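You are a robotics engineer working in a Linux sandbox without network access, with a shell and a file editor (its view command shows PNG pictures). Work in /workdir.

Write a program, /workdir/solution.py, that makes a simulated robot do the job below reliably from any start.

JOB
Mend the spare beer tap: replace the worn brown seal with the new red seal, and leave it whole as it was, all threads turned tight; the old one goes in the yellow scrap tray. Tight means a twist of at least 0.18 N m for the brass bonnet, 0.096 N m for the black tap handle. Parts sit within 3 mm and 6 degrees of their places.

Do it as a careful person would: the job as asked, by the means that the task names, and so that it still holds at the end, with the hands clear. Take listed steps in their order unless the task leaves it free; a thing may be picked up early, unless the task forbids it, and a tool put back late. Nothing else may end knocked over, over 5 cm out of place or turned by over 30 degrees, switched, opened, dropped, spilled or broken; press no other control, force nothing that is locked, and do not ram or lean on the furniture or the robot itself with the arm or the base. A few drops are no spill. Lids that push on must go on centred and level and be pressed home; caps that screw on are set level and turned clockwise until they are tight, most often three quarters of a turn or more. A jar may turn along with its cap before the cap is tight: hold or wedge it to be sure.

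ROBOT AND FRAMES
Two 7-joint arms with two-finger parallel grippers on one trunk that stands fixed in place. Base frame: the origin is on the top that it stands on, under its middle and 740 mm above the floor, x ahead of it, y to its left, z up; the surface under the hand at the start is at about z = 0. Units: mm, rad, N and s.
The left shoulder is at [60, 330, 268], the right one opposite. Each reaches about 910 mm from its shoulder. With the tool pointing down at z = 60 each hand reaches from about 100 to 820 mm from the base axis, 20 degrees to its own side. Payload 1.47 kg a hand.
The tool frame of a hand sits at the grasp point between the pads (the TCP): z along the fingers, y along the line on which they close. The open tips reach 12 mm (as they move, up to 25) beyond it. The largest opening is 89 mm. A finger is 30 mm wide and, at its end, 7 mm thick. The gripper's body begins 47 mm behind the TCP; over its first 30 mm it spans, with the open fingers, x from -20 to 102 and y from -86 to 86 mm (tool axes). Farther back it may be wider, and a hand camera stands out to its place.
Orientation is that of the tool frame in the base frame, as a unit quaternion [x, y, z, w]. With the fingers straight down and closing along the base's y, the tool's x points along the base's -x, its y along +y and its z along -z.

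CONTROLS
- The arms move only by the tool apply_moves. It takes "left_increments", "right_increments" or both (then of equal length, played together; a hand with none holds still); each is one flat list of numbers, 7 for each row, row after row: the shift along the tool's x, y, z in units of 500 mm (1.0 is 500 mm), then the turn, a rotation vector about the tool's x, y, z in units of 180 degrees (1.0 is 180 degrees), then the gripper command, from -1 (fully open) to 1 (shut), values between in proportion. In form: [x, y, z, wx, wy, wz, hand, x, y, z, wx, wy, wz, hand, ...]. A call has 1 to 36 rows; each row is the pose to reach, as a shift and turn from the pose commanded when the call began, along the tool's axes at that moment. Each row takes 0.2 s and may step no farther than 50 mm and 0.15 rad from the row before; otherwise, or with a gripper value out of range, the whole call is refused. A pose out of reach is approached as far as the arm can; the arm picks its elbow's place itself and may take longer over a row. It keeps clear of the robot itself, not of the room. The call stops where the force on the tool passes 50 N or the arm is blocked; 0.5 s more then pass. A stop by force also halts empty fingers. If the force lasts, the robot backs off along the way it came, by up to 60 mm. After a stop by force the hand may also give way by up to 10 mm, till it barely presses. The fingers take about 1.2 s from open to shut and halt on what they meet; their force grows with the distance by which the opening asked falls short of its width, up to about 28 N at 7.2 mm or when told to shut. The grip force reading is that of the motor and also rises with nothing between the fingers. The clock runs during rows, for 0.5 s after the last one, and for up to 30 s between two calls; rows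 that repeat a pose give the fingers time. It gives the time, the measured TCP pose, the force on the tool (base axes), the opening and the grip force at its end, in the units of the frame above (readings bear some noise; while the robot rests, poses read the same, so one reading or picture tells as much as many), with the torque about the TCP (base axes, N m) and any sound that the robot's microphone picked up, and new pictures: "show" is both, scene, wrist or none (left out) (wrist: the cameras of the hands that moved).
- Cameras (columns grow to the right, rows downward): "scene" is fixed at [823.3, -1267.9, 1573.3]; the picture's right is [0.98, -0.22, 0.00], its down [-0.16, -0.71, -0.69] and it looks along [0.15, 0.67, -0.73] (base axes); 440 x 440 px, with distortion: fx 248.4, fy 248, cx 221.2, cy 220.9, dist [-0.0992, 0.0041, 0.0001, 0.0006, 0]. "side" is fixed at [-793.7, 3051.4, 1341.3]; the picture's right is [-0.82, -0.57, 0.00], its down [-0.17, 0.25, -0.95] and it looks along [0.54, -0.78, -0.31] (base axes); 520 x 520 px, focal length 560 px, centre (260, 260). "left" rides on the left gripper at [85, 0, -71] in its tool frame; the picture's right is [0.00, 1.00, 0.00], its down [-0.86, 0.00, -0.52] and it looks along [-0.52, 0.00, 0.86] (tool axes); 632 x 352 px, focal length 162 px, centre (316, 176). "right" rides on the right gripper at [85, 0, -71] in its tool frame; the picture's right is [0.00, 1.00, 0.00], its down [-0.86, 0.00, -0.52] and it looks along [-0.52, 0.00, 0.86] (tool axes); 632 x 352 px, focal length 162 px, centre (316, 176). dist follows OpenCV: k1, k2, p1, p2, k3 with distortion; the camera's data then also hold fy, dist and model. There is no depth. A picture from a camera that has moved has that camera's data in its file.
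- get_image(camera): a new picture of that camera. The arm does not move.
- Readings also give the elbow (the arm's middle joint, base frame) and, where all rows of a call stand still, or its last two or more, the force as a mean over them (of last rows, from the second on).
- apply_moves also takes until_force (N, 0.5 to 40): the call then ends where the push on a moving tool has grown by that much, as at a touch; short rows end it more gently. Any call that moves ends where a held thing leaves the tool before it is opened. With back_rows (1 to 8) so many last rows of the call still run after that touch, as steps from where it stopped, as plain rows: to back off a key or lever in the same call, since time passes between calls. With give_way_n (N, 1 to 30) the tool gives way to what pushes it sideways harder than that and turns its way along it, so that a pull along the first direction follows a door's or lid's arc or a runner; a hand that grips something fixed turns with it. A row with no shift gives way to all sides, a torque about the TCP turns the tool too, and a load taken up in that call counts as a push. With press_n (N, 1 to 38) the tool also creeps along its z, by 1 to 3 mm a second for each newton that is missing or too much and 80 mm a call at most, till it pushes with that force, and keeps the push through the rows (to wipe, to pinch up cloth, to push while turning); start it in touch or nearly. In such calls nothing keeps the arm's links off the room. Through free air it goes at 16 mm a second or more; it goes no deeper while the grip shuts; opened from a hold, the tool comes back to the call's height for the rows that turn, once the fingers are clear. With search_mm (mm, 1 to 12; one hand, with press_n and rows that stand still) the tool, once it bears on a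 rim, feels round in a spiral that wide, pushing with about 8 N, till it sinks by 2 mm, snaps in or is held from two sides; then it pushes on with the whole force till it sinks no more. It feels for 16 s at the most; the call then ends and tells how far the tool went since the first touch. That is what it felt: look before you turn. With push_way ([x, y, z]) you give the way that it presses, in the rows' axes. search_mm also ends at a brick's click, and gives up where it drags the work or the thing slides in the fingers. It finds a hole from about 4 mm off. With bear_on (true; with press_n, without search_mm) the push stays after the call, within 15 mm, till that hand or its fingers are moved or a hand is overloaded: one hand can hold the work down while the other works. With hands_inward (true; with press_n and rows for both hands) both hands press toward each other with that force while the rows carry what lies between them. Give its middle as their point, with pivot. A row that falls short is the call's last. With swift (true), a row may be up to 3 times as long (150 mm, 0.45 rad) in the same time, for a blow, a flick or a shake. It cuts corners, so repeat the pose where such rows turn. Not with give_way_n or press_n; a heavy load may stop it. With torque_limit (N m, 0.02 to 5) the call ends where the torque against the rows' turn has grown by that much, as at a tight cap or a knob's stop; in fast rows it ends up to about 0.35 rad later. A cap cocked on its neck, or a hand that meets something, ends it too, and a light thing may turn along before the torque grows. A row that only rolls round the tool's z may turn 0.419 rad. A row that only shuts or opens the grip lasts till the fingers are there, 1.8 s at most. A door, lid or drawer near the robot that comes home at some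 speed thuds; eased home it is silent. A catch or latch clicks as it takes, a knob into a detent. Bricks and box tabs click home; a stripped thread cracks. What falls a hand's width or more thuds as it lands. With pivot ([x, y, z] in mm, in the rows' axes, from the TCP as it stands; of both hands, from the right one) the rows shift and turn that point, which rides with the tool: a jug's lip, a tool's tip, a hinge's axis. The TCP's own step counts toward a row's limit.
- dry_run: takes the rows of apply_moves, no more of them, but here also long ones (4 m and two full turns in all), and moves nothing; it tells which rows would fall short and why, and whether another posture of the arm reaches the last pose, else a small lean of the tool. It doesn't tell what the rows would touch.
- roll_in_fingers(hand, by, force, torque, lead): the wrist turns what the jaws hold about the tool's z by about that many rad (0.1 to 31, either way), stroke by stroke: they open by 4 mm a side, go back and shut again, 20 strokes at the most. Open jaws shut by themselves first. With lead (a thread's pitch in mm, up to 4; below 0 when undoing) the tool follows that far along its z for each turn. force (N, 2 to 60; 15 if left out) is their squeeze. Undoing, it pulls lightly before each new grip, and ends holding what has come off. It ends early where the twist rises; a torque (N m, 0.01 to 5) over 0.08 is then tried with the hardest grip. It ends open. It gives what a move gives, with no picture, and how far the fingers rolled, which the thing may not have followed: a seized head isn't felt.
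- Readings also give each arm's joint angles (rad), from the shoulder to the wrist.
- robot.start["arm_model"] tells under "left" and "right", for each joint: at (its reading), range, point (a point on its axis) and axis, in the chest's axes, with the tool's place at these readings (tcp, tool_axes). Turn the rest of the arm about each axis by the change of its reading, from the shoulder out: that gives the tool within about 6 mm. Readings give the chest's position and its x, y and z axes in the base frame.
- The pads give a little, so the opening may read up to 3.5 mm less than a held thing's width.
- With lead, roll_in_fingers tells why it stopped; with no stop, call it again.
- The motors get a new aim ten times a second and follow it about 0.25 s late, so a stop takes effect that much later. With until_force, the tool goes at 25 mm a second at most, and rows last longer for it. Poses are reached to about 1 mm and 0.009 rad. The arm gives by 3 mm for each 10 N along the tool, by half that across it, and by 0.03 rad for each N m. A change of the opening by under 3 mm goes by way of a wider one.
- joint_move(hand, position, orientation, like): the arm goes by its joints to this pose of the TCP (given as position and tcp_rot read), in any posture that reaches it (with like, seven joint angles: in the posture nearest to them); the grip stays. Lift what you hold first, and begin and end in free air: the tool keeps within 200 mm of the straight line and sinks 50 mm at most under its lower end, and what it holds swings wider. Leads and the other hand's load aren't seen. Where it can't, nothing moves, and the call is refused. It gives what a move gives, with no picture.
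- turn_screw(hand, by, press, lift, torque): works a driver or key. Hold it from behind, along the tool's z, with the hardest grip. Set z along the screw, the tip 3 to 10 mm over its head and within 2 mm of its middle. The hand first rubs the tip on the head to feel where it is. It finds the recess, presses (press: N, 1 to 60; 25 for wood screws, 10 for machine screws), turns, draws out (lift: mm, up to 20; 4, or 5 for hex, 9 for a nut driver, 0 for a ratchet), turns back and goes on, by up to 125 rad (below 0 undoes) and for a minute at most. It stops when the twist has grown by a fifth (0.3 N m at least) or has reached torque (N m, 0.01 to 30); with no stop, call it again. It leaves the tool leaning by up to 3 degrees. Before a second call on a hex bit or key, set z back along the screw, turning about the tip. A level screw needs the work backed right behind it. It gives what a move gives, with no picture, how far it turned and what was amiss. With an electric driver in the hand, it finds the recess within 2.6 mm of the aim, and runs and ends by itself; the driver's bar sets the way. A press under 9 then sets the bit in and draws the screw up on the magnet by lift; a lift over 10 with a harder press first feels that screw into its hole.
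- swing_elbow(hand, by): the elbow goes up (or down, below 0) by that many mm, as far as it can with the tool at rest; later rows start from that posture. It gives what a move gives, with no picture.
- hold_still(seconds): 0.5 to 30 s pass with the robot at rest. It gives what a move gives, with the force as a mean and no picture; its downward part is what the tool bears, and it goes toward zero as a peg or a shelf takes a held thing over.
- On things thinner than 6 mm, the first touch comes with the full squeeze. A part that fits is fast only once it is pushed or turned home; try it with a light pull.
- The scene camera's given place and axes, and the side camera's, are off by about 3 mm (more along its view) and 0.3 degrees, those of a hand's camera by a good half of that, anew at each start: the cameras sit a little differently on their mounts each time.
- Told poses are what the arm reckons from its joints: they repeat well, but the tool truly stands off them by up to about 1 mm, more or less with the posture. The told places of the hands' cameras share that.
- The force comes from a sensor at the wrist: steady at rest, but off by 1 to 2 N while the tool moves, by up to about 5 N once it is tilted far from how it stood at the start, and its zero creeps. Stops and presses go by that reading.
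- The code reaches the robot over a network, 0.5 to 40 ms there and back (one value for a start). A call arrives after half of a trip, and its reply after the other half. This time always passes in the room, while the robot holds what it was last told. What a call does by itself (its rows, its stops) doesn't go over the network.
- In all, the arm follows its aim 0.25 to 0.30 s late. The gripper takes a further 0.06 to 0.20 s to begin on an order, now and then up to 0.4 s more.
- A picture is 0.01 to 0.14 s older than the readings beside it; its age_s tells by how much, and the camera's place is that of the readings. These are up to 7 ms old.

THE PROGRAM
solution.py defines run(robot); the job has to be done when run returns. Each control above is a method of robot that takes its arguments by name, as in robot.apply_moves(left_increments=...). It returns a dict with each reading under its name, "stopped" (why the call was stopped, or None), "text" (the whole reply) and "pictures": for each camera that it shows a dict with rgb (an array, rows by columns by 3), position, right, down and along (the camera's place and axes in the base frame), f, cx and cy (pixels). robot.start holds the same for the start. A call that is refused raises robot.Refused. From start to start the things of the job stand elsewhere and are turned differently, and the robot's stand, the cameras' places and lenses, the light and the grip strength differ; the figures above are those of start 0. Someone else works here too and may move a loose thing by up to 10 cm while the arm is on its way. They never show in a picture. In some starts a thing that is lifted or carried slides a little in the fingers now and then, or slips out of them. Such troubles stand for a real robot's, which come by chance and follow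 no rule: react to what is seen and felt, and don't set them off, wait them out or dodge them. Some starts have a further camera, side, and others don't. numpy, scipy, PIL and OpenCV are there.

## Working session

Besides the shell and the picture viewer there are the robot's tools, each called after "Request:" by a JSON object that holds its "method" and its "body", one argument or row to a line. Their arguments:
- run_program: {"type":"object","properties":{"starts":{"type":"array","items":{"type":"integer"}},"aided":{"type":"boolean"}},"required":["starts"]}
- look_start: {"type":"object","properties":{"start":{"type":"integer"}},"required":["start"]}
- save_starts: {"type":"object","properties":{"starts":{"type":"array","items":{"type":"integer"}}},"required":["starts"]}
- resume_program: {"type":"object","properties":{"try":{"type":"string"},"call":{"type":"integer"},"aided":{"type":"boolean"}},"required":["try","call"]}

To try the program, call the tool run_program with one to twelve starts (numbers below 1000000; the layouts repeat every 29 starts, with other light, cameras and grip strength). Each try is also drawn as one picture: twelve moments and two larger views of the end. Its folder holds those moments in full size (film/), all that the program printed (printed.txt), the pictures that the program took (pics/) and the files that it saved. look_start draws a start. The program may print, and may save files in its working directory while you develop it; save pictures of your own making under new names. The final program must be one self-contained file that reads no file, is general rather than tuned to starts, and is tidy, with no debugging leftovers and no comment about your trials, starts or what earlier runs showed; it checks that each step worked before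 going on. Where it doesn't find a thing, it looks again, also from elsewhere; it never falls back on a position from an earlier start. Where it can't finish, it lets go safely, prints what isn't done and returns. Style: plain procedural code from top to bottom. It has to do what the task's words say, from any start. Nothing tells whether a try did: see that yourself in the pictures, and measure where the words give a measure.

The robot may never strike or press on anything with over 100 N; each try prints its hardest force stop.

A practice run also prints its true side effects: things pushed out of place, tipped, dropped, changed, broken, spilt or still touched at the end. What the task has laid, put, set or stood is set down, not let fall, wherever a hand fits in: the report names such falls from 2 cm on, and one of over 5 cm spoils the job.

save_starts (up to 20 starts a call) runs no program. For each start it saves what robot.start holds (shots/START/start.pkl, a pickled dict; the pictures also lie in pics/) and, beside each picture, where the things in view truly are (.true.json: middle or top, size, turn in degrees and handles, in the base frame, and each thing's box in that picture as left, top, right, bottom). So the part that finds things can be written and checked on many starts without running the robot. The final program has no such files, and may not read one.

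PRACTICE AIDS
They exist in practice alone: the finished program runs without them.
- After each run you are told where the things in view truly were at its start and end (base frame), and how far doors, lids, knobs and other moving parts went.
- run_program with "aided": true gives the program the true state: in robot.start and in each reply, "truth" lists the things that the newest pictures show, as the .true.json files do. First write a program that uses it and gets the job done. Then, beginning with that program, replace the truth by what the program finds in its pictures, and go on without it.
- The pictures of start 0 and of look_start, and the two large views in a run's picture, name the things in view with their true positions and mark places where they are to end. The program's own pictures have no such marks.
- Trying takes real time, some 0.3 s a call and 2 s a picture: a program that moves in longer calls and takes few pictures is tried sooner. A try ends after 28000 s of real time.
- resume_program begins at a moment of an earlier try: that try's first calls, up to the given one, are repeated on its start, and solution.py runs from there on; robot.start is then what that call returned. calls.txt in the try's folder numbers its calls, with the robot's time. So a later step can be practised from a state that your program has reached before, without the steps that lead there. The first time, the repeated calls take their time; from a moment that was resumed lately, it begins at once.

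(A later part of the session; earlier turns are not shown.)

```bash
cd /workdir; sed -n 1010,1500p solution.py
```

```text
    """Whether what looks like a missing part at this place is likely something else, such as the pale foot plate."""
    return part in job.missing and (misses_at(part, place) > 2 or part == "washer" and plate_depth(place) > 0)


def search(name, spots, near, views=()):
    """Find a thing by the first of these ways that spots it: in the views, from over a place, or from elsewhere."""
    for spot in spots:
        found = spot(views)
        for hand, place in [(job.hand, near), *lookouts(near)[:10]]:
            if found is None:
                found = spot(look_round(hand, place))
        if found is not None:
            return found
    raise Unfinished(f"the {name} was not found")


def find_tray(near, views=()):
    job.tray = search("scrap tray", [spot_tray], near, views)


def find_part(part, views=()):
    spots = [partial(spot_part, part=part, wary=wary) for wary in (True, False)]
    job.places[part] = search(part, spots, job.places[part].foot, views)
    job.missing.discard(part)


def survey():
    """Find the tap, the tray and the new seal, and choose the hand that reaches them best."""
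    views = find_tap()
    find_tray(job.axis, views)
    job.places["new seal"] = Pose(at_height(job.axis, 0), UP)
    find_part("new seal", views)
    job.heights[footprint("new seal")] = 0
    places = [job.axis] * 3 + [job.tray.middle, job.places["new seal"].foot]
    job.hand = min(HANDS, key=lambda hand: sum(strain(hand, place) for place in places))


# ---------------------------------------------------------------- parts on the table

def hand_for(part):
    """The hand that is to bring a part from the table to where it belongs."""
    return nearer_hand(job.tray.middle) if part == "worn seal" else job.hand


def set_down(place, ground, least_room, leeway):
    """Put the carried part down on a bare place of the table or the tray. Returns whether that could be done.

    The part may come to bear by leeway higher than its sliding in the fingers accounts for.
    """
    hand, part = job.load.hand, job.load.part
    for position, rotation, pose in islice(ways_to_set_down(place, least_room), 3):
        over = position + (PARTS[part]["slide"] + 7) * UP
        if not approach(hand, over, rotation, 45):
            continue
        if ground_share(look(hand), place, (6, 12, 18, 24), ground) < 0.75:
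            return False
        if move(hand, over, pace=5, rest=1, until_force=4):
            return False
        if not -6 < lower_load(position[2]) < PARTS[part]["slide"] + leeway:
            return False
        release(hand)
        job.places[part] = pose
        move(hand, job.aims[hand][0] - 55 * rotation.apply(UP), pace=12, rest=1)
        return True
    return False


def check_standing(hand, part):
    """Make sure that a part which the hand has just let go of stands upright where it was put."""
    pose = spot_part([look(hand)], part)
    if pose is None or apart(waist_of(part, pose), waist_of(part, job.places[part])) > 25:
        job.missing.add(part)
        job.dropped.add(part)
        raise Setback(f"the {part} is not where it was put")
    job.places[part] = pose
    if pose.upward[2] < 0.5:
        raise Setback(f"the {part} does not stand upright yet")
    job.dropped.discard(part)


def stand_on_table():
    hand, part = job.load.hand, job.load.part
    for tried, spot in enumerate(islice(free_spots(part, {hand, hand_for(part)}), 16)):
        if set_down(spot, "table", AMPLE_ROOM, 3 + 2 * tried):
            return check_standing(hand, part)
    lower_load(0)
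    release(hand)
    raise Unfinished(f"there is no free spot for the {part}")


def lay_in_tray():
    hand, part = job.load.hand, job.load.part
    if not set_down(job.tray.middle, "tray", SCANT_ROOM, 3):
        find_tray(job.tray.middle)
        if not set_down(job.tray.middle, "tray", SCANT_ROOM, 3):
            raise Setback(f"the {hand} hand could not get into the scrap tray")
    check_standing(hand, part)


def missed(part, words):
    """Note that a hand has come for a part in vain, so that the part is looked for again."""
    job.misses.append((part, waist_of(part, job.places[part])))
    job.sightings.pop(part, None)
    job.missing.add(part)
    return Setback(words) if len(job.misses) < 14 else Unfinished(words)


def come_near(part):
    """Bring whichever hand has room for it, open, to a little short of a part on the table. Returns that hand."""
    hands = [hand_for(part), other(hand_for(part))]
    for hand, position, rotation in islice(ways_to_reach(part, hands, grips(part, job.places[part]), SCANT_ROOM), 12):
        withdraw(hand)
        set_jaws(hand, PARTS[part]["width"] + FINGER_ROOM)
        if approach(hand, position, rotation, 60):
            return hand
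    raise missed(part, f"no hand could get at the {part}")


def pick_up(part):
    """Take a part from the table, looking at it twice more on the way down."""
    shape = PARTS[part]
    if part in job.missing:
        find_part(part)
    hand = come_near(part)
    rotation = job.aims[hand][1]
    fingers = rotation.apply(UP)
    for _ in range(2):
        pose = spot_part([look(hand)], part)
        if pose is None:
            raise missed(part, f"the {part} is not to be seen where it was")
        last, job.places[part] = job.places[part], pose
        askew = abs(rotation.inv().apply(pose.upward)[1]) > 0.35 or pose.upward @ last.upward < 0.7
        if askew or apart(waist_of(part, pose), waist_of(part, last)) > 12:
            raise Setback(f"the {part} does not lie as it was last seen")
        position = grip_position(part, pose, rotation)
        plain = pose.upward[2] > 0.5 and fingers[2] < -0.99
        short = shape["height"] - shape["grip"] + FINGER_REACH + 6 if plain else 45
        if move(hand, position - short * fingers, pace=5, rest=1, until_force=4):
            raise missed(part, f"the hand met something on its way to the {part}")
    if move(hand, position, pace=2, rest=1, until_force=2.5):
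        if np.linalg.norm(job.aims[hand][0] - position) > 0.6 * shape["slide"]:
            raise missed(part, f"the fingers met something beside the {part}")
        rise(hand, 0.8)
    if not shut_on(hand, part):
        raise missed(part, f"the fingers missed the {part}")
    hold(hand, part, pose)
    if not draw_out(hand, position - 60 * fingers):
        move(hand, position, pace=5, until_force=3)
        release(hand)
        job.places[part] = pose
        raise missed(part, f"the {part} caught on something as it was lifted")


def check_tray():
    """Make sure that the worn seal lies in the scrap tray."""
    find_tray(job.tray.middle)
    find_part("worn seal")
    if tray_depth(job.places["worn seal"].foot) < 5:
        pick_up("worn seal")
        lay_in_tray()


# ---------------------------------------------------------------- parts on the tap

def go_over_tap(height, turn):
    """Bring the working hand down the stem's axis to a height, turned clockwise from the wrist's middle."""
    hand = job.hand
    if not travel(hand, at_height(job.axis, height), pointing(easy_yaw(hand, job.axis))):
        raise Unfinished("the tap is out of reach")
    if turn:
        move(hand, roll=turn, roll_pace=0.3)
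    move_to_height(hand, height, pace=25, rest=1)


def side_on_turn():
    """The least turn from the wrist's middle at which the fingers stand to either side of the tap's body."""
    return wrapped(2 * (easy_yaw(job.hand, job.axis) - heading(job.to_column))) / 2


def lower_round(part, height, turn=0.0):
    """Lower the open fingers round a part whose foot is at this height on the stem."""
    hand, shape = job.hand, PARTS[part]
    withdraw(hand)
    set_jaws(hand, shape["width"] + FINGER_ROOM)
    go_over_tap(height + shape["height"] + FINGER_REACH + 25, turn)
    if move_to_height(hand, height + shape["grip"], pace=4, rest=1, until_force=4):
        raise Setback(f"the fingers met something on their way round the {part}")


def grip_anew(part, roll, height=None):
    """Open, roll the wrist about the stem's axis and grip the part on the tap again, at this height if given.

    Returns the twist that the wrist read while the fingers were open.
    """
    hand = job.hand
    release(hand)
    position = at_height(job.axis, height or job.aims[hand][0][2])
    if np.linalg.norm(position - job.aims[hand][0]) > 0.05:
        move(hand, position)
    if roll:
        move(hand, roll=roll, roll_pace=0.4)
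    zero = job.reading[hand + "_moment"][2]
    if not shut_on(hand, part):
        lose(part, job.axis)
        raise Setback(f"the {part} is not at its place on the tap")
    return zero


def feel_axis():
    """Find the stem's axis by feel: gripping the screwed-on handle draws the hand to its middle."""
    lower_round("handle", PARTS["handle"]["seat"])
    closings, offsets = [], []
    for roll in (0, np.pi / 2, -np.pi, np.pi / 2):
        grip_anew("handle", roll)
        position, rotation = measured(job.hand)
        closings.append(rotation.apply([0, 1, 0])[:2])
        offsets.append(closings[-1] @ position[:2])
        job.axis = job.axis + np.linalg.lstsq(closings, offsets - np.dot(closings, job.axis), rcond=0.1)[0]


def align_camera(hand):
    """Learn how the camera sits on a hand from six views of the screwed-on bonnet."""
    pose = Pose(at_height(job.axis, PARTS["bonnet"]["seat"]), UP)
    if not travel(hand, pose.foot, pointing(easy_yaw(hand, job.axis) + 2.1)):
        return
    set_jaws(hand, 60)
    equations, errors = [0.1 * np.eye(3, 5)], [np.zeros(3)]
    for height, roll in ((215, 0), (215, 2.1), (215, 2.1), (155, 0), (155, -2.1), (155, -2.1)):
        move_to_height(hand, height, roll=roll, pace=15, roll_pace=0.4, rest=1)
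        view = look(hand)
        ray = pose.foot + 22 * UP - view.position
        seeming_shift = (np.outer(ray / ray[2], UP) - np.eye(3))[:2] @ view.tool[1].as_matrix()
        equations.append(np.c_[seeming_shift, np.eye(2)])
        errors.append(best_fit(edge_match, view, "bonnet", pose, 8, (0.5, 0.1))[1].foot[:2] - job.axis)
    equations, errors = np.concatenate(equations), np.concatenate(errors)
    fit = optimize.least_squares(lambda guess: equations @ guess - errors, np.zeros(5), loss="soft_l1", f_scale=0.3)
    if np.median(np.abs(fit.fun)) > 0.6:
        raise Setback("the views of the bonnet do not agree")
    job.camera_shifts[hand] += fit.x[:3]


def align_cameras():
    align_camera(other(job.hand))
    align_camera(job.hand)


def comes_away():
    """Pull lightly at what the working hand grips. If it is fast, ease off again."""
    hand = job.hand
    before = tcp_height(hand)
    move_to_height(hand, before + 3, pace=1.5, rest=1)
    if tcp_height(hand) - before > 1.4:
        return True
    move_to_height(hand, before)
    return False


def unscrew(part):
    lower_round(part, PARTS[part]["seat"])
    for stroke in range(9):
        grip_anew(part, STROKE if stroke else STROKE / 2)
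        rise(job.hand, PITCH * STROKE / (2 * np.pi), roll=-STROKE)
        if comes_away():
            return
    raise Unfinished(f"the {part} does not come off")


def lift_off_stem(part):
    """Draw the gripped part up and off the stem."""
    hand, shape = job.hand, PARTS[part]
    hold(hand, part, Pose(job.aims[hand][0] - shape["grip"] * UP, UP))
    job.on_tap.discard(part)
    if not draw_out(hand, at_height(job.aims[hand][0], STEM_TOP + shape["grip"] + 12)):
        release(hand)
        job.on_tap.add(part)
        raise Setback(f"the {part} sticks on the stem")


def take_off(part):
    """Take the topmost part off the tap."""
    if "twist" in PARTS[part]:
        unscrew(part)
    else:
        lower_round(part, PARTS[part]["seat"], side_on_turn())
        grip_anew(part, 0)
    lift_off_stem(part)


def regain_from_stem(part):
    """Feel whether a part that was lost over the tap has come down on the stem, and take it if so."""
    if part not in job.missing & job.dropped or apart(job.places[part].foot, job.axis) > 25:
        return False
    for height in PARTS[part]["perches"]:
        lower_round(part, height, side_on_turn())
        if shut_on(job.hand, part):
            lift_off_stem(part)
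            return True
        release(job.hand)
    return False


def feel_slide():
    """How far the carried bonnet or handle has slid in the fingers, by touching its rim down on the stem's top."""
    hand, shape = job.hand, PARTS[job.load.part]
    start, rotation = job.aims[hand]
    move(hand, start + rotation.apply([0, shape["outline"][0][1] - 2, 0]))
    slide = lower_load(STEM_TOP + shape["grip"])
    rise(hand, 2)
    return max(slide, 0)


def lower_onto_stem(height):
    """Lower the carried part over the stem till the TCP is at this height.

    Where the part catches, the hand feels round the lowest place so far, or in widening circles while
    the part stands flat on the stem's top. A part that goes no lower may have slid in the fingers.
    """
    hand, part = job.hand, job.load.part
    shape = PARTS[part]
    centre, rotation = job.aims[hand]
    slide = feel_slide() if "twist" in shape else shape["slide"]
    overs, places, radius = [], [], 0.0
    while len(overs) < 36:
        for nudge in -radius * compass(1 + round(3.3 * radius)):
            move(hand, at_height(centre + rotation.apply(nudge), job.aims[hand][0][2] + 2))
            overs.append(lower_load(height))
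            places.append(measured(hand)[0])
            if -4 < overs[-1] < slide + 1:
                return
            if overs[-1] < min(overs[:-1], default=0) - 0.8:
                break
        if np.ptp(overs) < 0.9 and tcp_height(hand) > STEM_TOP + shape["grip"] - 1:
            radius += 1.5
        else:
            centre, radius = places[np.argmin(overs)], 0.9
    move(hand, at_height(centre, job.aims[hand][0][2] + 2))
    if not -4 < lower_load(height) < shape["slide"] + 1:
        lift_off_stem(part)
        job.dropped.add(part)
        raise Setback(f"the {part} does not go down the stem")


def tighten(part, zero):
    """Turn a seated part on in small steps till the wrist, at rest, feels it bear twice the twist asked for."""
    hand, twist = job.hand, PARTS[part]["twist"]
    borne = [0.0]
    while len(borne) < 70 and sum(torque > 2 * twist for torque in borne) < 2:
        move(hand, roll=0.04 if borne[-1] < 1.2 * twist else 0.01 if borne[-1] < 2 * twist else 0.0)
        borne.append(job.reading[hand + "_moment"][2] - zero)
    proven = sorted(borne)[-2]
    if proven < 1.2 * twist:
        raise Setback(f"the {part} does not get tight")
    print(f"The {part} is tight: it bore {proven:.2f} N m.")


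def screw_on(part):
    """Screw the carried part home from the mouth of its thread."""
    hand, shape = job.hand, PARTS[part]
    turns = 0.0
    rise(hand, -1.2)
    for _ in range(8):
        position, rotation = job.aims[hand]
        pivot = rotation.inv().apply(at_height(job.axis, position[2]) - position)
        seated = rise(hand, -PITCH * STROKE / (2 * np.pi), roll=STROKE, pivot=pivot.tolist(),
                      torque_limit=0.85 * shape["twist"])
        stroke = rolled_since(rotation, hand)
        turns += stroke / (2 * np.pi)
        if job.load:
            rise(hand, 1.2)
            if comes_away():
                lift_off_stem(part)
                raise Setback(f"the {part}'s thread did not take")
            job.on_tap.add(part)
        zero = grip_anew(part, -stroke, shape["seat"] + shape["grip"] + max(THREAD_LENGTH - PITCH * turns, 0))
        if seated and turns > THREAD_LENGTH / PITCH - 0.5:
            return tighten(part, zero)
    raise Setback(f"the {part} does not screw home")


def put_on():
    """Put the carried part on the tap."""
    hand, part = job.load.hand, job.load.part
    shape = PARTS[part]
    if hand != job.hand or job.load.upward[2] > -0.99:
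        raise Setback(f"the {part} needs a better grip for the tap")
    threaded = "twist" in shape
    go_over_tap(STEM_TOP + shape["grip"] + shape["slide"] + 9, -STROKE / 2 if threaded else side_on_turn())
    lower_onto_stem(shape["seat"] + shape["grip"] + THREAD_LENGTH * threaded)
    if threaded:
        screw_on(part)
    release(hand)
    job.on_tap.add(part)
    rise(hand, 45, pace=12)


# ---------------------------------------------------------------- the job

def carry(part, deliver):
    """Get a part from wherever it is and deliver it."""
    if part in job.on_tap:
        take_off(part)
    elif not regain_from_stem(part):
        pick_up(part)
    deliver()


def scrap_worn_seal():
    """Lay the worn seal in the scrap tray, unless it is in there already and the fingers cannot get at it."""
    if not any(part == "worn seal" and tray_depth(place) > 5 for part, place in job.misses):
        carry("worn seal", lay_in_tray)


def free_hands():
    """Stand a carried part on the table, let go of anything else and draw both hands up."""
    if job.load:
        stand_on_table()
    for hand in HANDS:
        release(hand)
        withdraw(hand)


def clear_hands():
    for hand in HANDS:
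        stand_aside(hand)


def persist(step, *arguments):
    """Do a step, beginning it again with free hands after each setback."""
    for _ in range(40):
        try:
            free_hands()
            return step(*arguments)
        except (Setback, job.robot.Refused) as setback:
            print(f"Trying again: {setback}.")
            job.mishaps += job.aims.values()
    raise Unfinished("there were too many setbacks")


def begin(robot):
    job.robot, job.reading = robot, robot.start
    job.arms = {hand: {key: np.array(value) for key, value in robot.start["arm_model"][hand].items()}
                for hand in HANDS}
    job.chest = np.array(robot.start["chest position"], float)
    job.aims = {hand: measured(hand) for hand in HANDS}     # the poses last commanded
    job.grips = {hand: float(np.clip(1 - 2 * opening(hand) / FULL_OPENING, -1, 1)) for hand in HANDS}
    job.ways_out = {}           # where a hand that is down at the table came in
    job.aside = set()           # hands that stand out of the way
    job.load = None             # the part that is being carried
    job.camera_shifts = {hand: np.zeros(3) for hand in HANDS}
    job.table_colours = {}
    job.heights = np.full((len(MAP_X), len(MAP_Y)), TALLEST)
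    job.on_tap = {"worn seal", "washer", "bonnet", "handle"}
    job.places = {}             # the last known poses of the parts that lie about
    job.missing = set()         # parts that have to be looked for
    job.dropped = set()         # parts that may have toppled
    job.sightings = {}          # the views of each part since it last moved
    job.misses = []             # where a hand has come for a part in vain
    job.mishaps = []            # the hands' poses at each setback


def run(robot):
    begin(robot)
    steps = [
        ("find the tap, the scrap tray and the new seal", survey),
        ("feel for the tap's axis", feel_axis),
        ("take off the handle", carry, "handle", stand_on_table),
        ("align the hands' cameras", align_cameras),
        ("take off the bonnet", carry, "bonnet", stand_on_table),
        ("take off the washer", carry, "washer", stand_on_table),
        ("lay the worn seal in the scrap tray", scrap_worn_seal),
        ("put on the new seal", carry, "new seal", put_on),
        ("put the washer back", carry, "washer", put_on),
        ("screw the bonnet tight", carry, "bonnet", put_on),
        ("screw the handle tight", carry, "handle", put_on),
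        ("check that the worn seal is in the scrap tray", check_tray),
    ]
    try:
        while steps:
            persist(*steps[0][1:])
            steps.pop(0)
        print("The tap is mended.")
    except Unfinished as reason:
        print(f"Stopped, because {reason}. Not done: {'; '.join(step[0] for step in steps)}.")
    try:
        persist(clear_hands)
    except Unfinished as reason:
        print(f"The hands are not clear, because {reason}.")
```

```bash
cd /workdir; python3 - <<'E'
import ast,re,collections
src=open('solution.py').read()
t=ast.parse(src)
names=collections.Counter(re.findall(r'[A-Za-z_][A-Za-z_0-9]*',src))
for n in t.body:
    if isinstance(n,(ast.FunctionDef,ast.ClassDef)) and names[n.name]<2: print('unused',n.name)
    if isinstance(n,ast.Assign):
        for x in n.targets:
            if isinstance(x,ast.Name) and names[x.id]<2: print('unused',x.id)
    if isinstance(n,(ast.Import,ast.ImportFrom)):
        for a in n.names:
            if names[a.asname or a.name]<2: print('unused',a.name)
for f in ast.walk(t):
    if isinstance(f,ast.FunctionDef):
        st={x.id for x in ast.walk(f) if isinstance(x,ast.Name) and isinstance(x.ctx,ast.Store)}|{a.arg for a in f.args.args}
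        ld={x.id for x in ast.walk(f) if isinstance(x,ast.Name) and isinstance(x.ctx,ast.Load)}
        if st-ld-{'_'}: print(f.name,st-ld)
print(max(len(l) for l in src.splitlines()))
E
python3 -m pyflakes solution.py 2>&1 | head; grep -n -i -E "truth|open\(|imwrite|pickle|trial|debug" solution.py
```

```text
125
python3.13: No module named pyflakes
```

Request:
{"method": "run_program", "body": {
  "starts": [120,121,122,123,124,125,126,127,128,129,130,131],
  "aided": false
}}

```text
start 120: the program ran to its end; ended at 2299 s after 1390 calls; force stops 0; side effects: none; picture: runs/028_start120/film.png
truly, at the start (base frame, mm): new red seal middle [278.0, 55.0, 4.0], turned -3.0 degrees; brass bonnet middle [280.0, -10.0, 114.0], turned -90.0 degrees; black tap handle middle [280.0, -10.0, 186.0], turned -90.0 degrees; scrap tray top [166.0, 11.0, 4.0], turned -169.0 degrees
truly, at the end (base frame, mm): new red seal middle [257.0, -12.0, 4.0], turned -6.0 degrees; white lever washer middle [440.0, 130.0, 4.0], turned -30.0 degrees; brass bonnet middle [340.0, 150.0, 14.0], turned -167.0 degrees; black tap handle middle [300.0, -150.0, 48.0], turned -138.0 degrees; worn brown seal middle [165.0, 8.0, 8.0], turned 30.0 degrees; scrap tray top [166.0, 11.0, 4.0], turned -169.0 degrees; clear globe middle [180.0, -610.0, 46.0], turned -90.0 degrees; red vendor lid middle [180.0, -785.0, 16.0], turned -90.0 degrees; peanut vendor leaflet middle [409.0, -700.0, 133.0], turned -90.0 degrees; pulp egg flat middle [270.0, 830.0, 9.0], turned -90.0 degrees; black gasket middle [-10.0, -785.0, 4.0], turned -90.0 degrees; silver top ring middle [-10.0, -610.0, 6.0], turned -90.0 degrees
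Trying again: the new seal is not to be seen where it was.
Trying again: no hand could get at the new seal.
Trying again: no hand could get at the new seal.
Trying again: no hand could get at the new seal.
Trying again: no hand could get at the new seal.
Trying again: no hand could get at the new seal.
Trying again: no hand could get at the new seal.
Trying again: no hand could get at the new seal.
Trying again: no hand could get at the new seal.
Trying again: no hand could get at the new seal.
Trying again: no hand could get at the new seal.
Trying again: no hand could get at the new seal.
Trying again: no hand could get at the new seal.
Stopped, because no hand could get at the new seal. Not done: put on the new seal; put the washer back; screw the bonnet tight; screw the handle tight; check that the worn seal is in the scrap tray.

start 121: the program ran to its end; ended at 724 s after 406 calls; force stops 0; side effects: none; picture: runs/028_start121/film.png
truly, at the start (base frame, mm): new red seal middle [391.0, 47.0, 4.0], turned -45.0 degrees; brass bonnet middle [330.0, -60.0, 114.0], turned -90.0 degrees; black tap handle middle [330.0, -60.0, 186.0], turned -90.0 degrees; scrap tray top [497.0, 93.0, 4.0], turned -87.0 degrees; brass salt holder middle [230.0, 245.0, 18.0], turned -90.0 degrees; egg carrier middle [380.0, 310.0, 9.0], turned -90.0 degrees; yellow scrap tray middle [497.0, 93.0, 13.0], turned -87.0 degrees; beer tap leaflet middle [605.0, -231.0, 133.0], turned -92.0 degrees; long black stem middle [230.0, 320.0, 23.0], turned -90.0 degrees; peg board middle [260.0, -235.0, 10.0], turned -90.0 degrees
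truly, at the end (base frame, mm): brass bonnet middle [330.0, -60.0, 114.0], turned -45.0 degrees; black tap handle middle [330.0, -60.0, 186.0], turned -31.0 degrees; worn brown seal middle [499.0, 91.0, 8.0], turned -90.0 degrees; scrap tray top [497.0, 93.0, 4.0], turned -87.0 degrees; clear globe middle [230.0, -660.0, 46.0], turned -90.0 degrees; blue salt shaker middle [230.0, 655.0, 32.0], turned -90.0 degrees; red vendor lid middle [230.0, -835.0, 16.0], turned -90.0 degrees; silver top ring middle [40.0, -660.0, 6.0], turned -90.0 degrees; black gasket middle [40.0, -835.0, 4.0], turned -90.0 degrees; pulp egg flat middle [320.0, 780.0, 9.0], turned -90.0 degrees; peanut vendor leaflet middle [459.0, -750.0, 133.0], turned -90.0 degrees; boiled egg middle [388.0, 746.0, 35.0], turned -90.0 degrees
The bonnet is tight: it bore 0.41 N m.
The handle is tight: it bore 0.31 N m.
The tap is mended.

start 122: the program ran to its end; ended at 681 s after 382 calls; force stops 0; side effects: none; picture: runs/028_start122/film.png
truly, at the start (base frame, mm): new red seal middle [358.0, 237.0, 4.0], turned -6.0 degrees; brass bonnet middle [330.0, 90.0, 114.0], turned -90.0 degrees; black tap handle middle [330.0, 90.0, 186.0], turned -90.0 degrees; scrap tray top [207.0, 93.0, 4.0], turned -92.0 degrees; beer tap leaflet middle [531.0, -95.0, 133.0], turned -100.0 degrees; brass salt holder middle [230.0, 395.0, 18.0], turned -90.0 degrees
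truly, at the end (base frame, mm): brass bonnet middle [330.0, 90.0, 114.0], turned -44.0 degrees; black tap handle middle [330.0, 90.0, 186.0], turned -29.0 degrees; worn brown seal middle [211.0, 92.0, 8.0], turned 88.0 degrees; scrap tray top [207.0, 93.0, 4.0], turned -92.0 degrees; blue salt shaker middle [230.0, 805.0, 32.0], turned -90.0 degrees; red vendor lid middle [230.0, -685.0, 16.0], turned -90.0 degrees; black gasket middle [40.0, -685.0, 4.0], turned -90.0 degrees; clear globe middle [230.0, -510.0, 46.0], turned -90.0 degrees; egg stand foot middle [350.0, 670.0, 65.0], turned -90.0 degrees; short brass stem middle [230.0, 535.0, 17.0], turned -90.0 degrees
The bonnet is tight: it bore 0.38 N m.
The handle is tight: it bore 0.24 N m.
The tap is mended.

start 123: the program ran to its end; ended at 755 s after 437 calls; force stops 0; side effects: none; picture: runs/028_start123/film.png
truly, at the start (base frame, mm): new red seal middle [290.0, 88.0, 4.0], turned -5.0 degrees; brass bonnet middle [330.0, 40.0, 114.0], turned -90.0 degrees; black tap handle middle [330.0, 40.0, 186.0], turned -90.0 degrees; scrap tray top [444.0, 181.0, 4.0], turned 111.0 degrees
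truly, at the end (base frame, mm): brass bonnet middle [330.0, 40.0, 114.0], turned -44.0 degrees; black tap handle middle [330.0, 40.0, 186.0], turned -29.0 degrees; worn brown seal middle [443.0, 176.0, 8.0], turned -76.0 degrees; scrap tray top [444.0, 181.0, 4.0], turned 111.0 degrees; blue salt shaker middle [230.0, 755.0, 32.0], turned -90.0 degrees; red vendor lid middle [230.0, -735.0, 16.0], turned -90.0 degrees; clear globe middle [230.0, -560.0, 46.0], turned -90.0 degrees; black gasket middle [40.0, -735.0, 4.0], turned -90.0 degrees; boiled egg middle [388.0, 846.0, 35.0], turned -90.0 degrees; peanut vendor leaflet middle [459.0, -650.0, 133.0], turned -90.0 degrees; pulp egg flat middle [320.0, 880.0, 9.0], turned -90.0 degrees
Trying again: the new seal needs a better grip for the tap.
The bonnet is tight: it bore 0.37 N m.
The handle is tight: it bore 0.36 N m.
The tap is mended.

start 124: the program ran to its end; ended at 776 s after 428 calls; force stops 0; side effects: none; picture: runs/028_start124/film.png
truly, at the start (base frame, mm): new red seal middle [180.0, 133.0, 4.0], turned -93.0 degrees; brass bonnet middle [280.0, 90.0, 114.0], turned -90.0 degrees; black tap handle middle [280.0, 90.0, 186.0], turned -90.0 degrees; scrap tray top [376.0, 277.0, 4.0], turned 138.0 degrees; beer tap leaflet middle [546.0, -81.0, 133.0], turned -89.0 degrees
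truly, at the end (base frame, mm): brass bonnet middle [280.0, 90.0, 114.0], turned -43.0 degrees; black tap handle middle [280.0, 90.0, 186.0], turned -30.0 degrees; worn brown seal middle [381.0, 280.0, 8.0], turned -46.0 degrees; scrap tray top [376.0, 277.0, 4.0], turned 138.0 degrees; blue salt shaker middle [180.0, 805.0, 32.0], turned -90.0 degrees; red vendor lid middle [180.0, -685.0, 16.0], turned -90.0 degrees; egg stand foot middle [300.0, 670.0, 65.0], turned -90.0 degrees; peanut vendor leaflet middle [409.0, -600.0, 133.0], turned -90.0 degrees; clear globe middle [180.0, -510.0, 46.0], turned -90.0 degrees; boiled egg middle [338.0, 896.0, 35.0], turned -90.0 degrees; black gasket middle [-10.0, -685.0, 4.0], turned -90.0 degrees; pulp egg flat middle [270.0, 930.0, 9.0], turned -90.0 degrees
Trying again: the new seal needs a better grip for the tap.
The bonnet is tight: it bore 0.40 N m.
The handle is tight: it bore 0.22 N m.
The tap is mended.

start 125: the program ran to its end; ended at 717 s after 410 calls; force stops 0; side effects: none; picture: runs/028_start125/film.png
truly, at the start (base frame, mm): new red seal middle [173.0, -23.0, 4.0], turned -145.0 degrees; brass bonnet middle [280.0, -10.0, 114.0], turned -90.0 degrees; black tap handle middle [280.0, -10.0, 186.0], turned -90.0 degrees; scrap tray top [260.0, 135.0, 4.0], turned 59.0 degrees; beer tap leaflet middle [529.0, -201.0, 133.0], turned -92.0 degrees
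truly, at the end (base frame, mm): brass bonnet middle [280.0, -10.0, 114.0], turned -46.0 degrees; black tap handle middle [280.0, -10.0, 186.0], turned -31.0 degrees; worn brown seal middle [266.0, 134.0, 8.0], turned -120.0 degrees; scrap tray top [260.0, 135.0, 4.0], turned 59.0 degrees; blue salt shaker middle [180.0, 705.0, 32.0], turned -90.0 degrees; clear globe middle [180.0, -610.0, 46.0], turned -90.0 degrees; red vendor lid middle [180.0, -785.0, 16.0], turned -90.0 degrees; peanut vendor leaflet middle [409.0, -700.0, 133.0], turned -90.0 degrees; boiled egg middle [338.0, 796.0, 35.0], turned -90.0 degrees; pulp egg flat middle [270.0, 830.0, 9.0], turned -90.0 degrees; black gasket middle [-10.0, -785.0, 4.0], turned -90.0 degrees; silver top ring middle [-10.0, -610.0, 6.0], turned -90.0 degrees
The bonnet is tight: it bore 0.37 N m.
The handle is tight: it bore 0.23 N m.
The tap is mended.

start 126: the program ran to its end; ended at 743 s after 411 calls; force stops 0; side effects: none; picture: runs/028_start126/film.png
truly, at the start (base frame, mm): new red seal middle [320.0, -10.0, 4.0], turned 10.0 degrees; brass bonnet middle [330.0, 40.0, 114.0], turned -90.0 degrees; black tap handle middle [330.0, 40.0, 186.0], turned -90.0 degrees; scrap tray top [307.0, 124.0, 4.0], turned -141.0 degrees; beer tap leaflet middle [543.0, -197.0, 133.0], turned -101.0 degrees; peg board middle [260.0, -135.0, 10.0], turned -90.0 degrees
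truly, at the end (base frame, mm): brass bonnet middle [330.0, 40.0, 114.0], turned -43.0 degrees; black tap handle middle [330.0, 40.0, 186.0], turned -30.0 degrees; scrap tray top [308.0, 124.0, 4.0], turned -141.0 degrees; red vendor lid middle [230.0, -735.0, 16.0], turned -90.0 degrees; clear globe middle [230.0, -560.0, 46.0], turned -90.0 degrees; black gasket middle [40.0, -735.0, 4.0], turned -90.0 degrees; peanut vendor leaflet middle [459.0, -650.0, 133.0], turned -90.0 degrees; pulp egg flat middle [320.0, 880.0, 9.0], turned -90.0 degrees
Trying again: the new seal needs a better grip for the tap.
The bonnet is tight: it bore 0.37 N m.
The handle is tight: it bore 0.20 N m.
The tap is mended.

start 127: the program ran to its end; ended at 809 s after 461 calls; force stops 0; side effects: none; picture: runs/028_start127/film.png
truly, at the start (base frame, mm): new red seal middle [354.0, 165.0, 4.0], turned -168.0 degrees; brass bonnet middle [330.0, 40.0, 114.0], turned -90.0 degrees; black tap handle middle [330.0, 40.0, 186.0], turned -90.0 degrees; scrap tray top [490.0, 163.0, 4.0], turned -124.0 degrees; beer tap leaflet middle [595.0, -159.0, 133.0], turned -96.0 degrees; brass salt holder middle [230.0, 345.0, 18.0], turned -90.0 degrees
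truly, at the end (base frame, mm): brass bonnet middle [330.0, 40.0, 114.0], turned -98.0 degrees; black tap handle middle [330.0, 40.0, 186.0], turned -30.0 degrees; worn brown seal middle [489.0, 163.0, 8.0], turned -120.0 degrees; scrap tray top [491.0, 163.0, 4.0], turned -124.0 degrees; red vendor lid middle [230.0, -735.0, 16.0], turned -90.0 degrees; clear globe middle [230.0, -560.0, 46.0], turned -90.0 degrees; black gasket middle [40.0, -735.0, 4.0], turned -90.0 degrees; peanut vendor leaflet middle [459.0, -650.0, 133.0], turned -90.0 degrees; pulp egg flat middle [320.0, 880.0, 9.0], turned -90.0 degrees
Trying again: the bonnet is not to be seen where it was.
Trying again: the bonnet needs a better grip for the tap.
The bonnet is tight: it bore 0.42 N m.
The handle is tight: it bore 0.32 N m.
The tap is mended.

start 128: the program ran to its end; ended at 3298 s after 2538 calls; force stops 0; side effects: none; picture: runs/028_start128/film.png
truly, at the start (base frame, mm): new red seal middle [214.0, -336.0, 4.0], turned -26.0 degrees; brass bonnet middle [330.0, -410.0, 114.0], turned -90.0 degrees; black tap handle middle [330.0, -410.0, 186.0], turned -90.0 degrees; scrap tray top [408.0, -230.0, 4.0], turned -175.0 degrees; long black stem middle [230.0, -30.0, 23.0], turned -90.0 degrees; short brass stem middle [230.0, 35.0, 17.0], turned -90.0 degrees; brass salt holder middle [230.0, -105.0, 18.0], turned -90.0 degrees; egg carrier middle [380.0, -40.0, 9.0], turned -90.0 degrees
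truly, at the end (base frame, mm): new red seal middle [196.0, -247.0, 4.0], turned -14.0 degrees; white lever washer middle [350.0, -690.0, 4.0], turned -167.0 degrees; brass bonnet middle [570.0, -311.0, 14.0], turned 175.0 degrees; black tap handle middle [350.0, -550.0, 48.0], turned 162.0 degrees; scrap tray top [408.0, -230.0, 4.0], turned -175.0 degrees; peg board middle [260.0, -585.0, 10.0], turned -90.0 degrees; clear globe middle [230.0, -1010.0, 46.0], turned -90.0 degrees
Trying again: the bonnet slipped out of the fingers.
Trying again: the new seal does not lie as it was last seen.
Trying again: no hand could get at the new seal.
Trying again: no hand could get at the new seal.
Trying again: no hand could get at the new seal.
Trying again: no hand could get at the new seal.
Trying again: no hand could get at the new seal.
Trying again: no hand could get at the new seal.
Trying again: no hand could get at the new seal.
Trying again: no hand could get at the new seal.
Trying again: no hand could get at the new seal.
Trying again: no hand could get at the new seal.
Trying again: no hand could get at the new seal.
Trying again: no hand could get at the new seal.
Trying again: no hand could get at the new seal.
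Stopped, because no hand could get at the new seal. Not done: put on the new seal; put the washer back; screw the bonnet tight; screw the handle tight; check that the worn seal is in the scrap tray.

start 129: the program ran to its end; ended at 711 s after 405 calls; force stops 0; side effects: none; picture: runs/028_start129/film.png
truly, at the start (base frame, mm): new red seal middle [194.0, -4.0, 4.0], turned -131.0 degrees; brass bonnet middle [330.0, -60.0, 114.0], turned -90.0 degrees; black tap handle middle [330.0, -60.0, 186.0], turned -90.0 degrees; scrap tray top [328.0, 92.0, 4.0], turned 147.0 degrees; yellow scrap tray middle [328.0, 92.0, 13.0], turned 147.0 degrees
truly, at the end (base frame, mm): brass bonnet middle [330.0, -60.0, 114.0], turned -45.0 degrees; black tap handle middle [330.0, -60.0, 186.0], turned -30.0 degrees; worn brown seal middle [328.0, 92.0, 8.0], turned 150.0 degrees; scrap tray top [328.0, 92.0, 4.0], turned 147.0 degrees; clear globe middle [230.0, -660.0, 46.0], turned -90.0 degrees; blue salt shaker middle [230.0, 655.0, 32.0], turned -90.0 degrees; red vendor lid middle [230.0, -835.0, 16.0], turned -90.0 degrees; silver top ring middle [40.0, -660.0, 6.0], turned -90.0 degrees; black gasket middle [40.0, -835.0, 4.0], turned -90.0 degrees; pulp egg flat middle [320.0, 780.0, 9.0], turned -90.0 degrees; peanut vendor leaflet middle [459.0, -750.0, 133.0], turned -90.0 degrees
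The bonnet is tight: it bore 0.38 N m.
The handle is tight: it bore 0.26 N m.
The tap is mended.

start 130: the program ran to its end; ended at 692 s after 381 calls; force stops 0; side effects: none; picture: runs/028_start130/film.png
truly, at the start (base frame, mm): new red seal middle [207.0, 203.0, 4.0], turned 130.0 degrees; brass bonnet middle [330.0, 90.0, 114.0], turned -90.0 degrees; black tap handle middle [330.0, 90.0, 186.0], turned -90.0 degrees; scrap tray top [162.0, 108.0, 4.0], turned -1.0 degrees; beer tap leaflet middle [522.0, -96.0, 133.0], turned -100.0 degrees; peg board middle [260.0, -85.0, 10.0], turned -90.0 degrees
truly, at the end (base frame, mm): new red seal middle [330.0, 90.0, 112.0], turned 75.0 degrees; brass bonnet middle [330.0, 90.0, 114.0], turned -38.0 degrees; black tap handle middle [330.0, 90.0, 186.0], turned -31.0 degrees; scrap tray top [162.0, 109.0, 4.0], turned -1.0 degrees; blue salt shaker middle [230.0, 805.0, 32.0], turned -90.0 degrees; red vendor lid middle [230.0, -685.0, 16.0], turned -90.0 degrees; black gasket middle [40.0, -685.0, 4.0], turned -90.0 degrees; clear globe middle [230.0, -510.0, 46.0], turned -90.0 degrees; egg stand foot middle [350.0, 670.0, 65.0], turned -90.0 degrees
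The bonnet is tight: it bore 0.38 N m.
The handle is tight: it bore 0.30 N m.
The tap is mended.

start 131: the program ran to its end; ended at 695 s after 383 calls; force stops 0; side effects: none; picture: runs/028_start131/film.png
truly, at the start (base frame, mm): new red seal middle [132.0, 34.0, 4.0], turned 143.0 degrees; brass bonnet middle [280.0, -110.0, 114.0], turned -90.0 degrees; black tap handle middle [280.0, -110.0, 186.0], turned -90.0 degrees; scrap tray top [255.0, -48.0, 4.0], turned -110.0 degrees
truly, at the end (base frame, mm): brass bonnet middle [280.0, -110.0, 114.0], turned -42.0 degrees; black tap handle middle [280.0, -110.0, 186.0], turned -30.0 degrees; worn brown seal middle [253.0, -48.0, 8.0], turned 31.0 degrees; scrap tray top [255.0, -48.0, 4.0], turned -110.0 degrees; clear globe middle [180.0, -710.0, 46.0], turned -90.0 degrees; peanut vendor leaflet middle [409.0, -800.0, 133.0], turned -90.0 degrees; pulp egg flat middle [270.0, 730.0, 9.0], turned -90.0 degrees; red vendor lid middle [180.0, -885.0, 16.0], turned -90.0 degrees; silver top ring middle [-10.0, -710.0, 6.0], turned -90.0 degrees
The bonnet is tight: it bore 0.37 N m.
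The handle is tight: it bore 0.21 N m.
The tap is mended.
```

View /workdir/runs/028_start120/film.png

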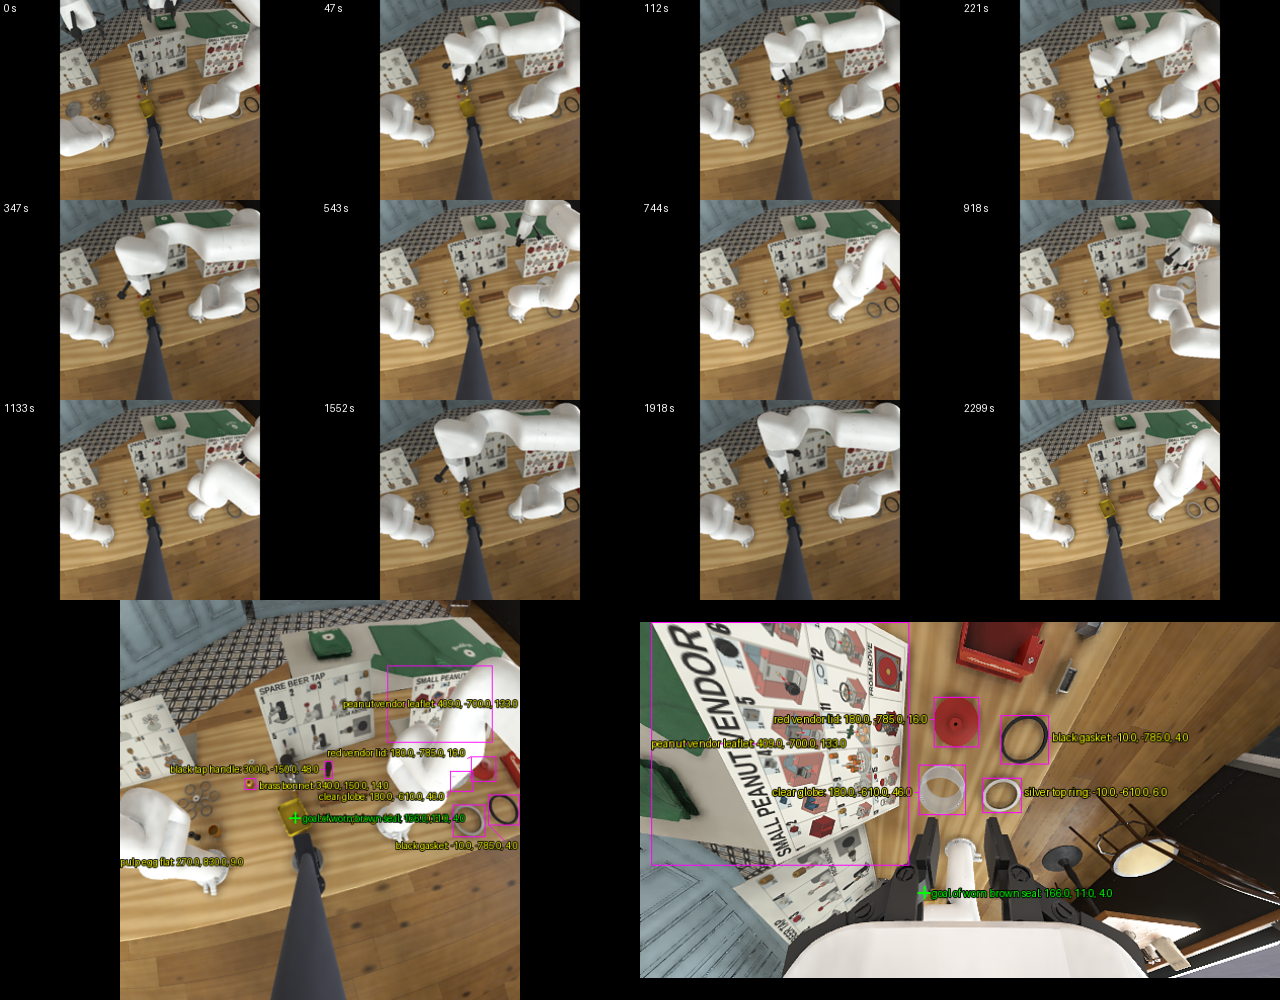

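View /workdir/runs/028_start128/film.png

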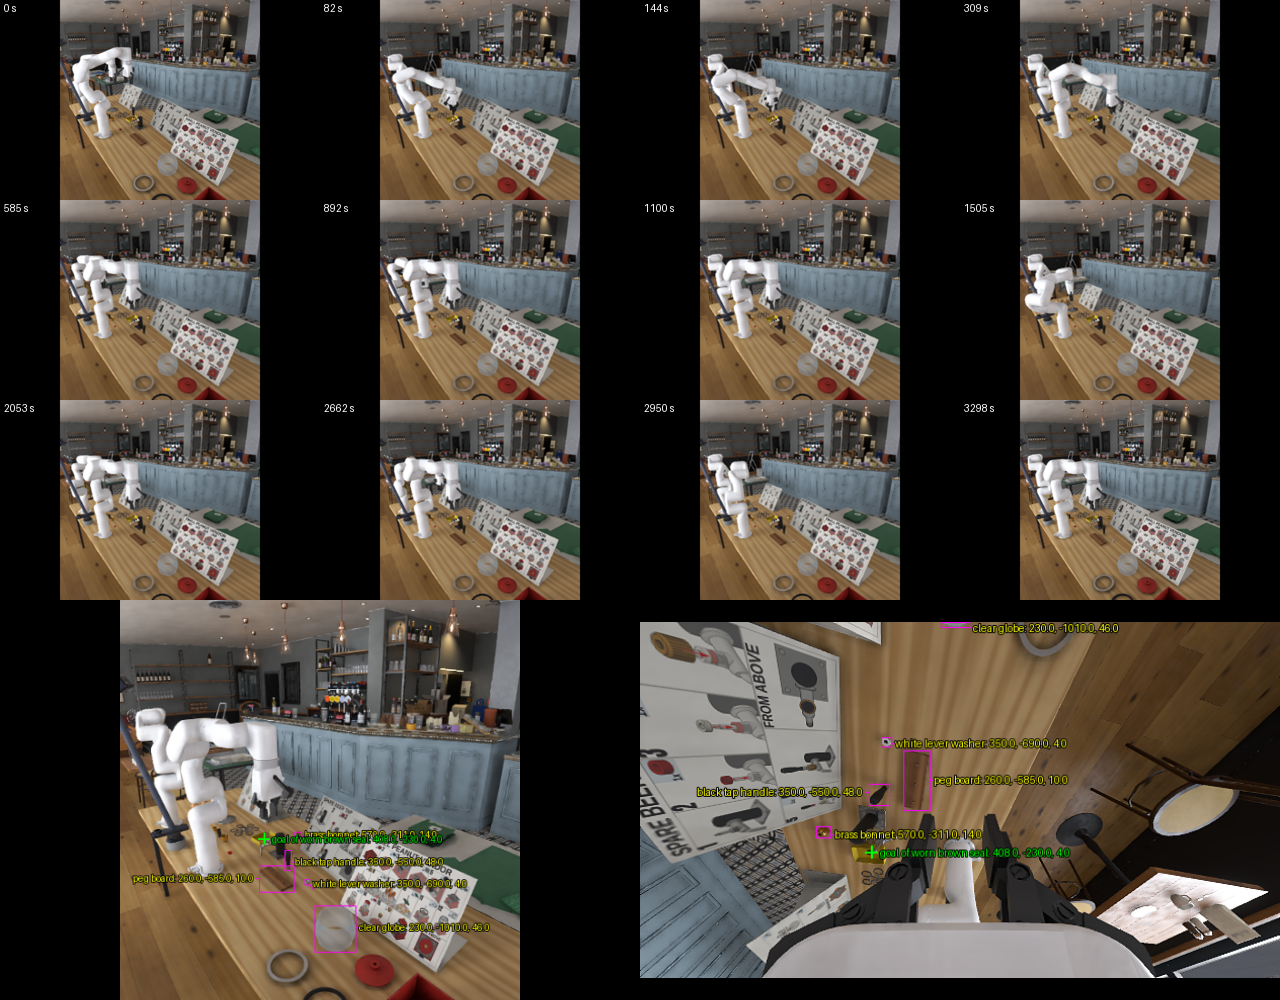

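```bash
cd /workdir; cp -r src src_v028; cp solution.py dev/solution_v028.py; ls runs/028_start120 runs/028_start120/pics | head -60; sed -n 1,5p runs/028_start120/calls.txt | cut -c1-300; grep -n get_image runs/028_start120/calls.txt | head -50 | cut -c1-120; ls dev
```

```text
runs/028_start120:
calls.txt
film
film.png
pics
printed.txt
solution.py

runs/028_start120/pics:
000_left.json
000_left.png
000_right.json
000_right.png
000_scene.json
000_scene.png
000_side.json
000_side.png
005_left.json
005_left.png
007_left.json
007_left.png
010_left.json
010_left.png
012_left.json
012_left.png
082_right.json
082_right.png
089_right.json
089_right.png
1000_right.json
1000_right.png
1002_right.json
1002_right.png
1004_right.json
1004_right.png
100_left.json
100_left.png
1010_left.json
1010_left.png
1016_left.json
1016_left.png
1018_left.json
1018_left.png
1025_right.json
1025_right.png
1027_right.json
1027_right.png
102_left.json
102_left.png
1033_right.json
1033_right.png
1035_right.json
1035_right.png
1037_right.json
1037_right.png
1039_right.json
1039_right.png
1041_right.json
1041_right.png
1046_left.json
1 2.5 s joint_move
2 4.7 s joint_move
3 6.0 s joint_move
4 6.0 s get_image
5 8.5 s joint_move
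4:4 6.0 s get_image
6:6 8.5 s get_image
8:8 11.2 s get_image
10:10 13.6 s get_image
65:65 122.5 s get_image
70:70 135.2 s get_image
79:79 150.3 s get_image
81:81 152.3 s get_image
83:83 154.4 s get_image
85:85 156.2 s get_image
87:87 158.2 s get_image
89:89 160.3 s get_image
97:97 174.2 s get_image
99:99 176.3 s get_image
101:101 178.3 s get_image
103:103 180.0 s get_image
105:105 182.0 s get_image
107:107 184.1 s get_image
142:142 266.1 s get_image
147:147 276.0 s get_image
163:163 300.5 s get_image
168:168 309.2 s get_image
184:184 334.8 s get_image
189:189 343.6 s get_image
198:198 355.8 s get_image
200:200 358.6 s get_image
204:204 366.0 s get_image
206:206 368.4 s get_image
208:208 371.0 s get_image
210:210 373.5 s get_image
212:212 380.9 s get_image
214:214 383.4 s get_image
216:216 386.0 s get_image
218:218 388.4 s get_image
220:220 395.8 s get_image
222:222 398.3 s get_image
224:224 400.9 s get_image
226:226 403.4 s get_image
228:228 410.8 s get_image
230:230 413.3 s get_image
232:232 415.9 s get_image
234:234 418.3 s get_image
236:236 424.3 s get_image
238:238 426.8 s get_image
240:240 429.4 s get_image
242:242 431.9 s get_image
244:244 437.8 s get_image
246:246 440.3 s get_image
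248:248 442.9 s get_image
250:250 445.4 s get_image
aid.py
an.py
drop.py
ds.py
ds2.py
e1.py
e2.py
e20.py
e21.py
e22.py
e23.py
e24.py
e25.py
e26.py
e27.py
e28.py
e29.py
e3.py
e30.py
e31.py
e4.py
e5.py
e6.py
e7.py
e8.py
e9.py
ed.py
ends.py
leaf.py
lib.py
mk.sh
mont.py
off.py
ov.py
res66.py
solution_v020.py
solution_v028.py
sp.sh
summ.py
t1.py
t10.py
t11.py
t12.py
t13.py
t14.py
t15.py
t16.py
t17.py
t18.py
t19.py
t2.py
t20.py
t21.py
t22.py
t23.py
t24.py
t25.py
t26.py
t27.py
t28.py
t29.py
t3.py
t30.py
t31.py
t32.py
t33.py
t34.py
t35.py
t36.py
t37.py
t38.py
t4.py
t5.py
t6.py
t7.py
t8.py
t9.py
trace.py
x1.py
x2.py
```

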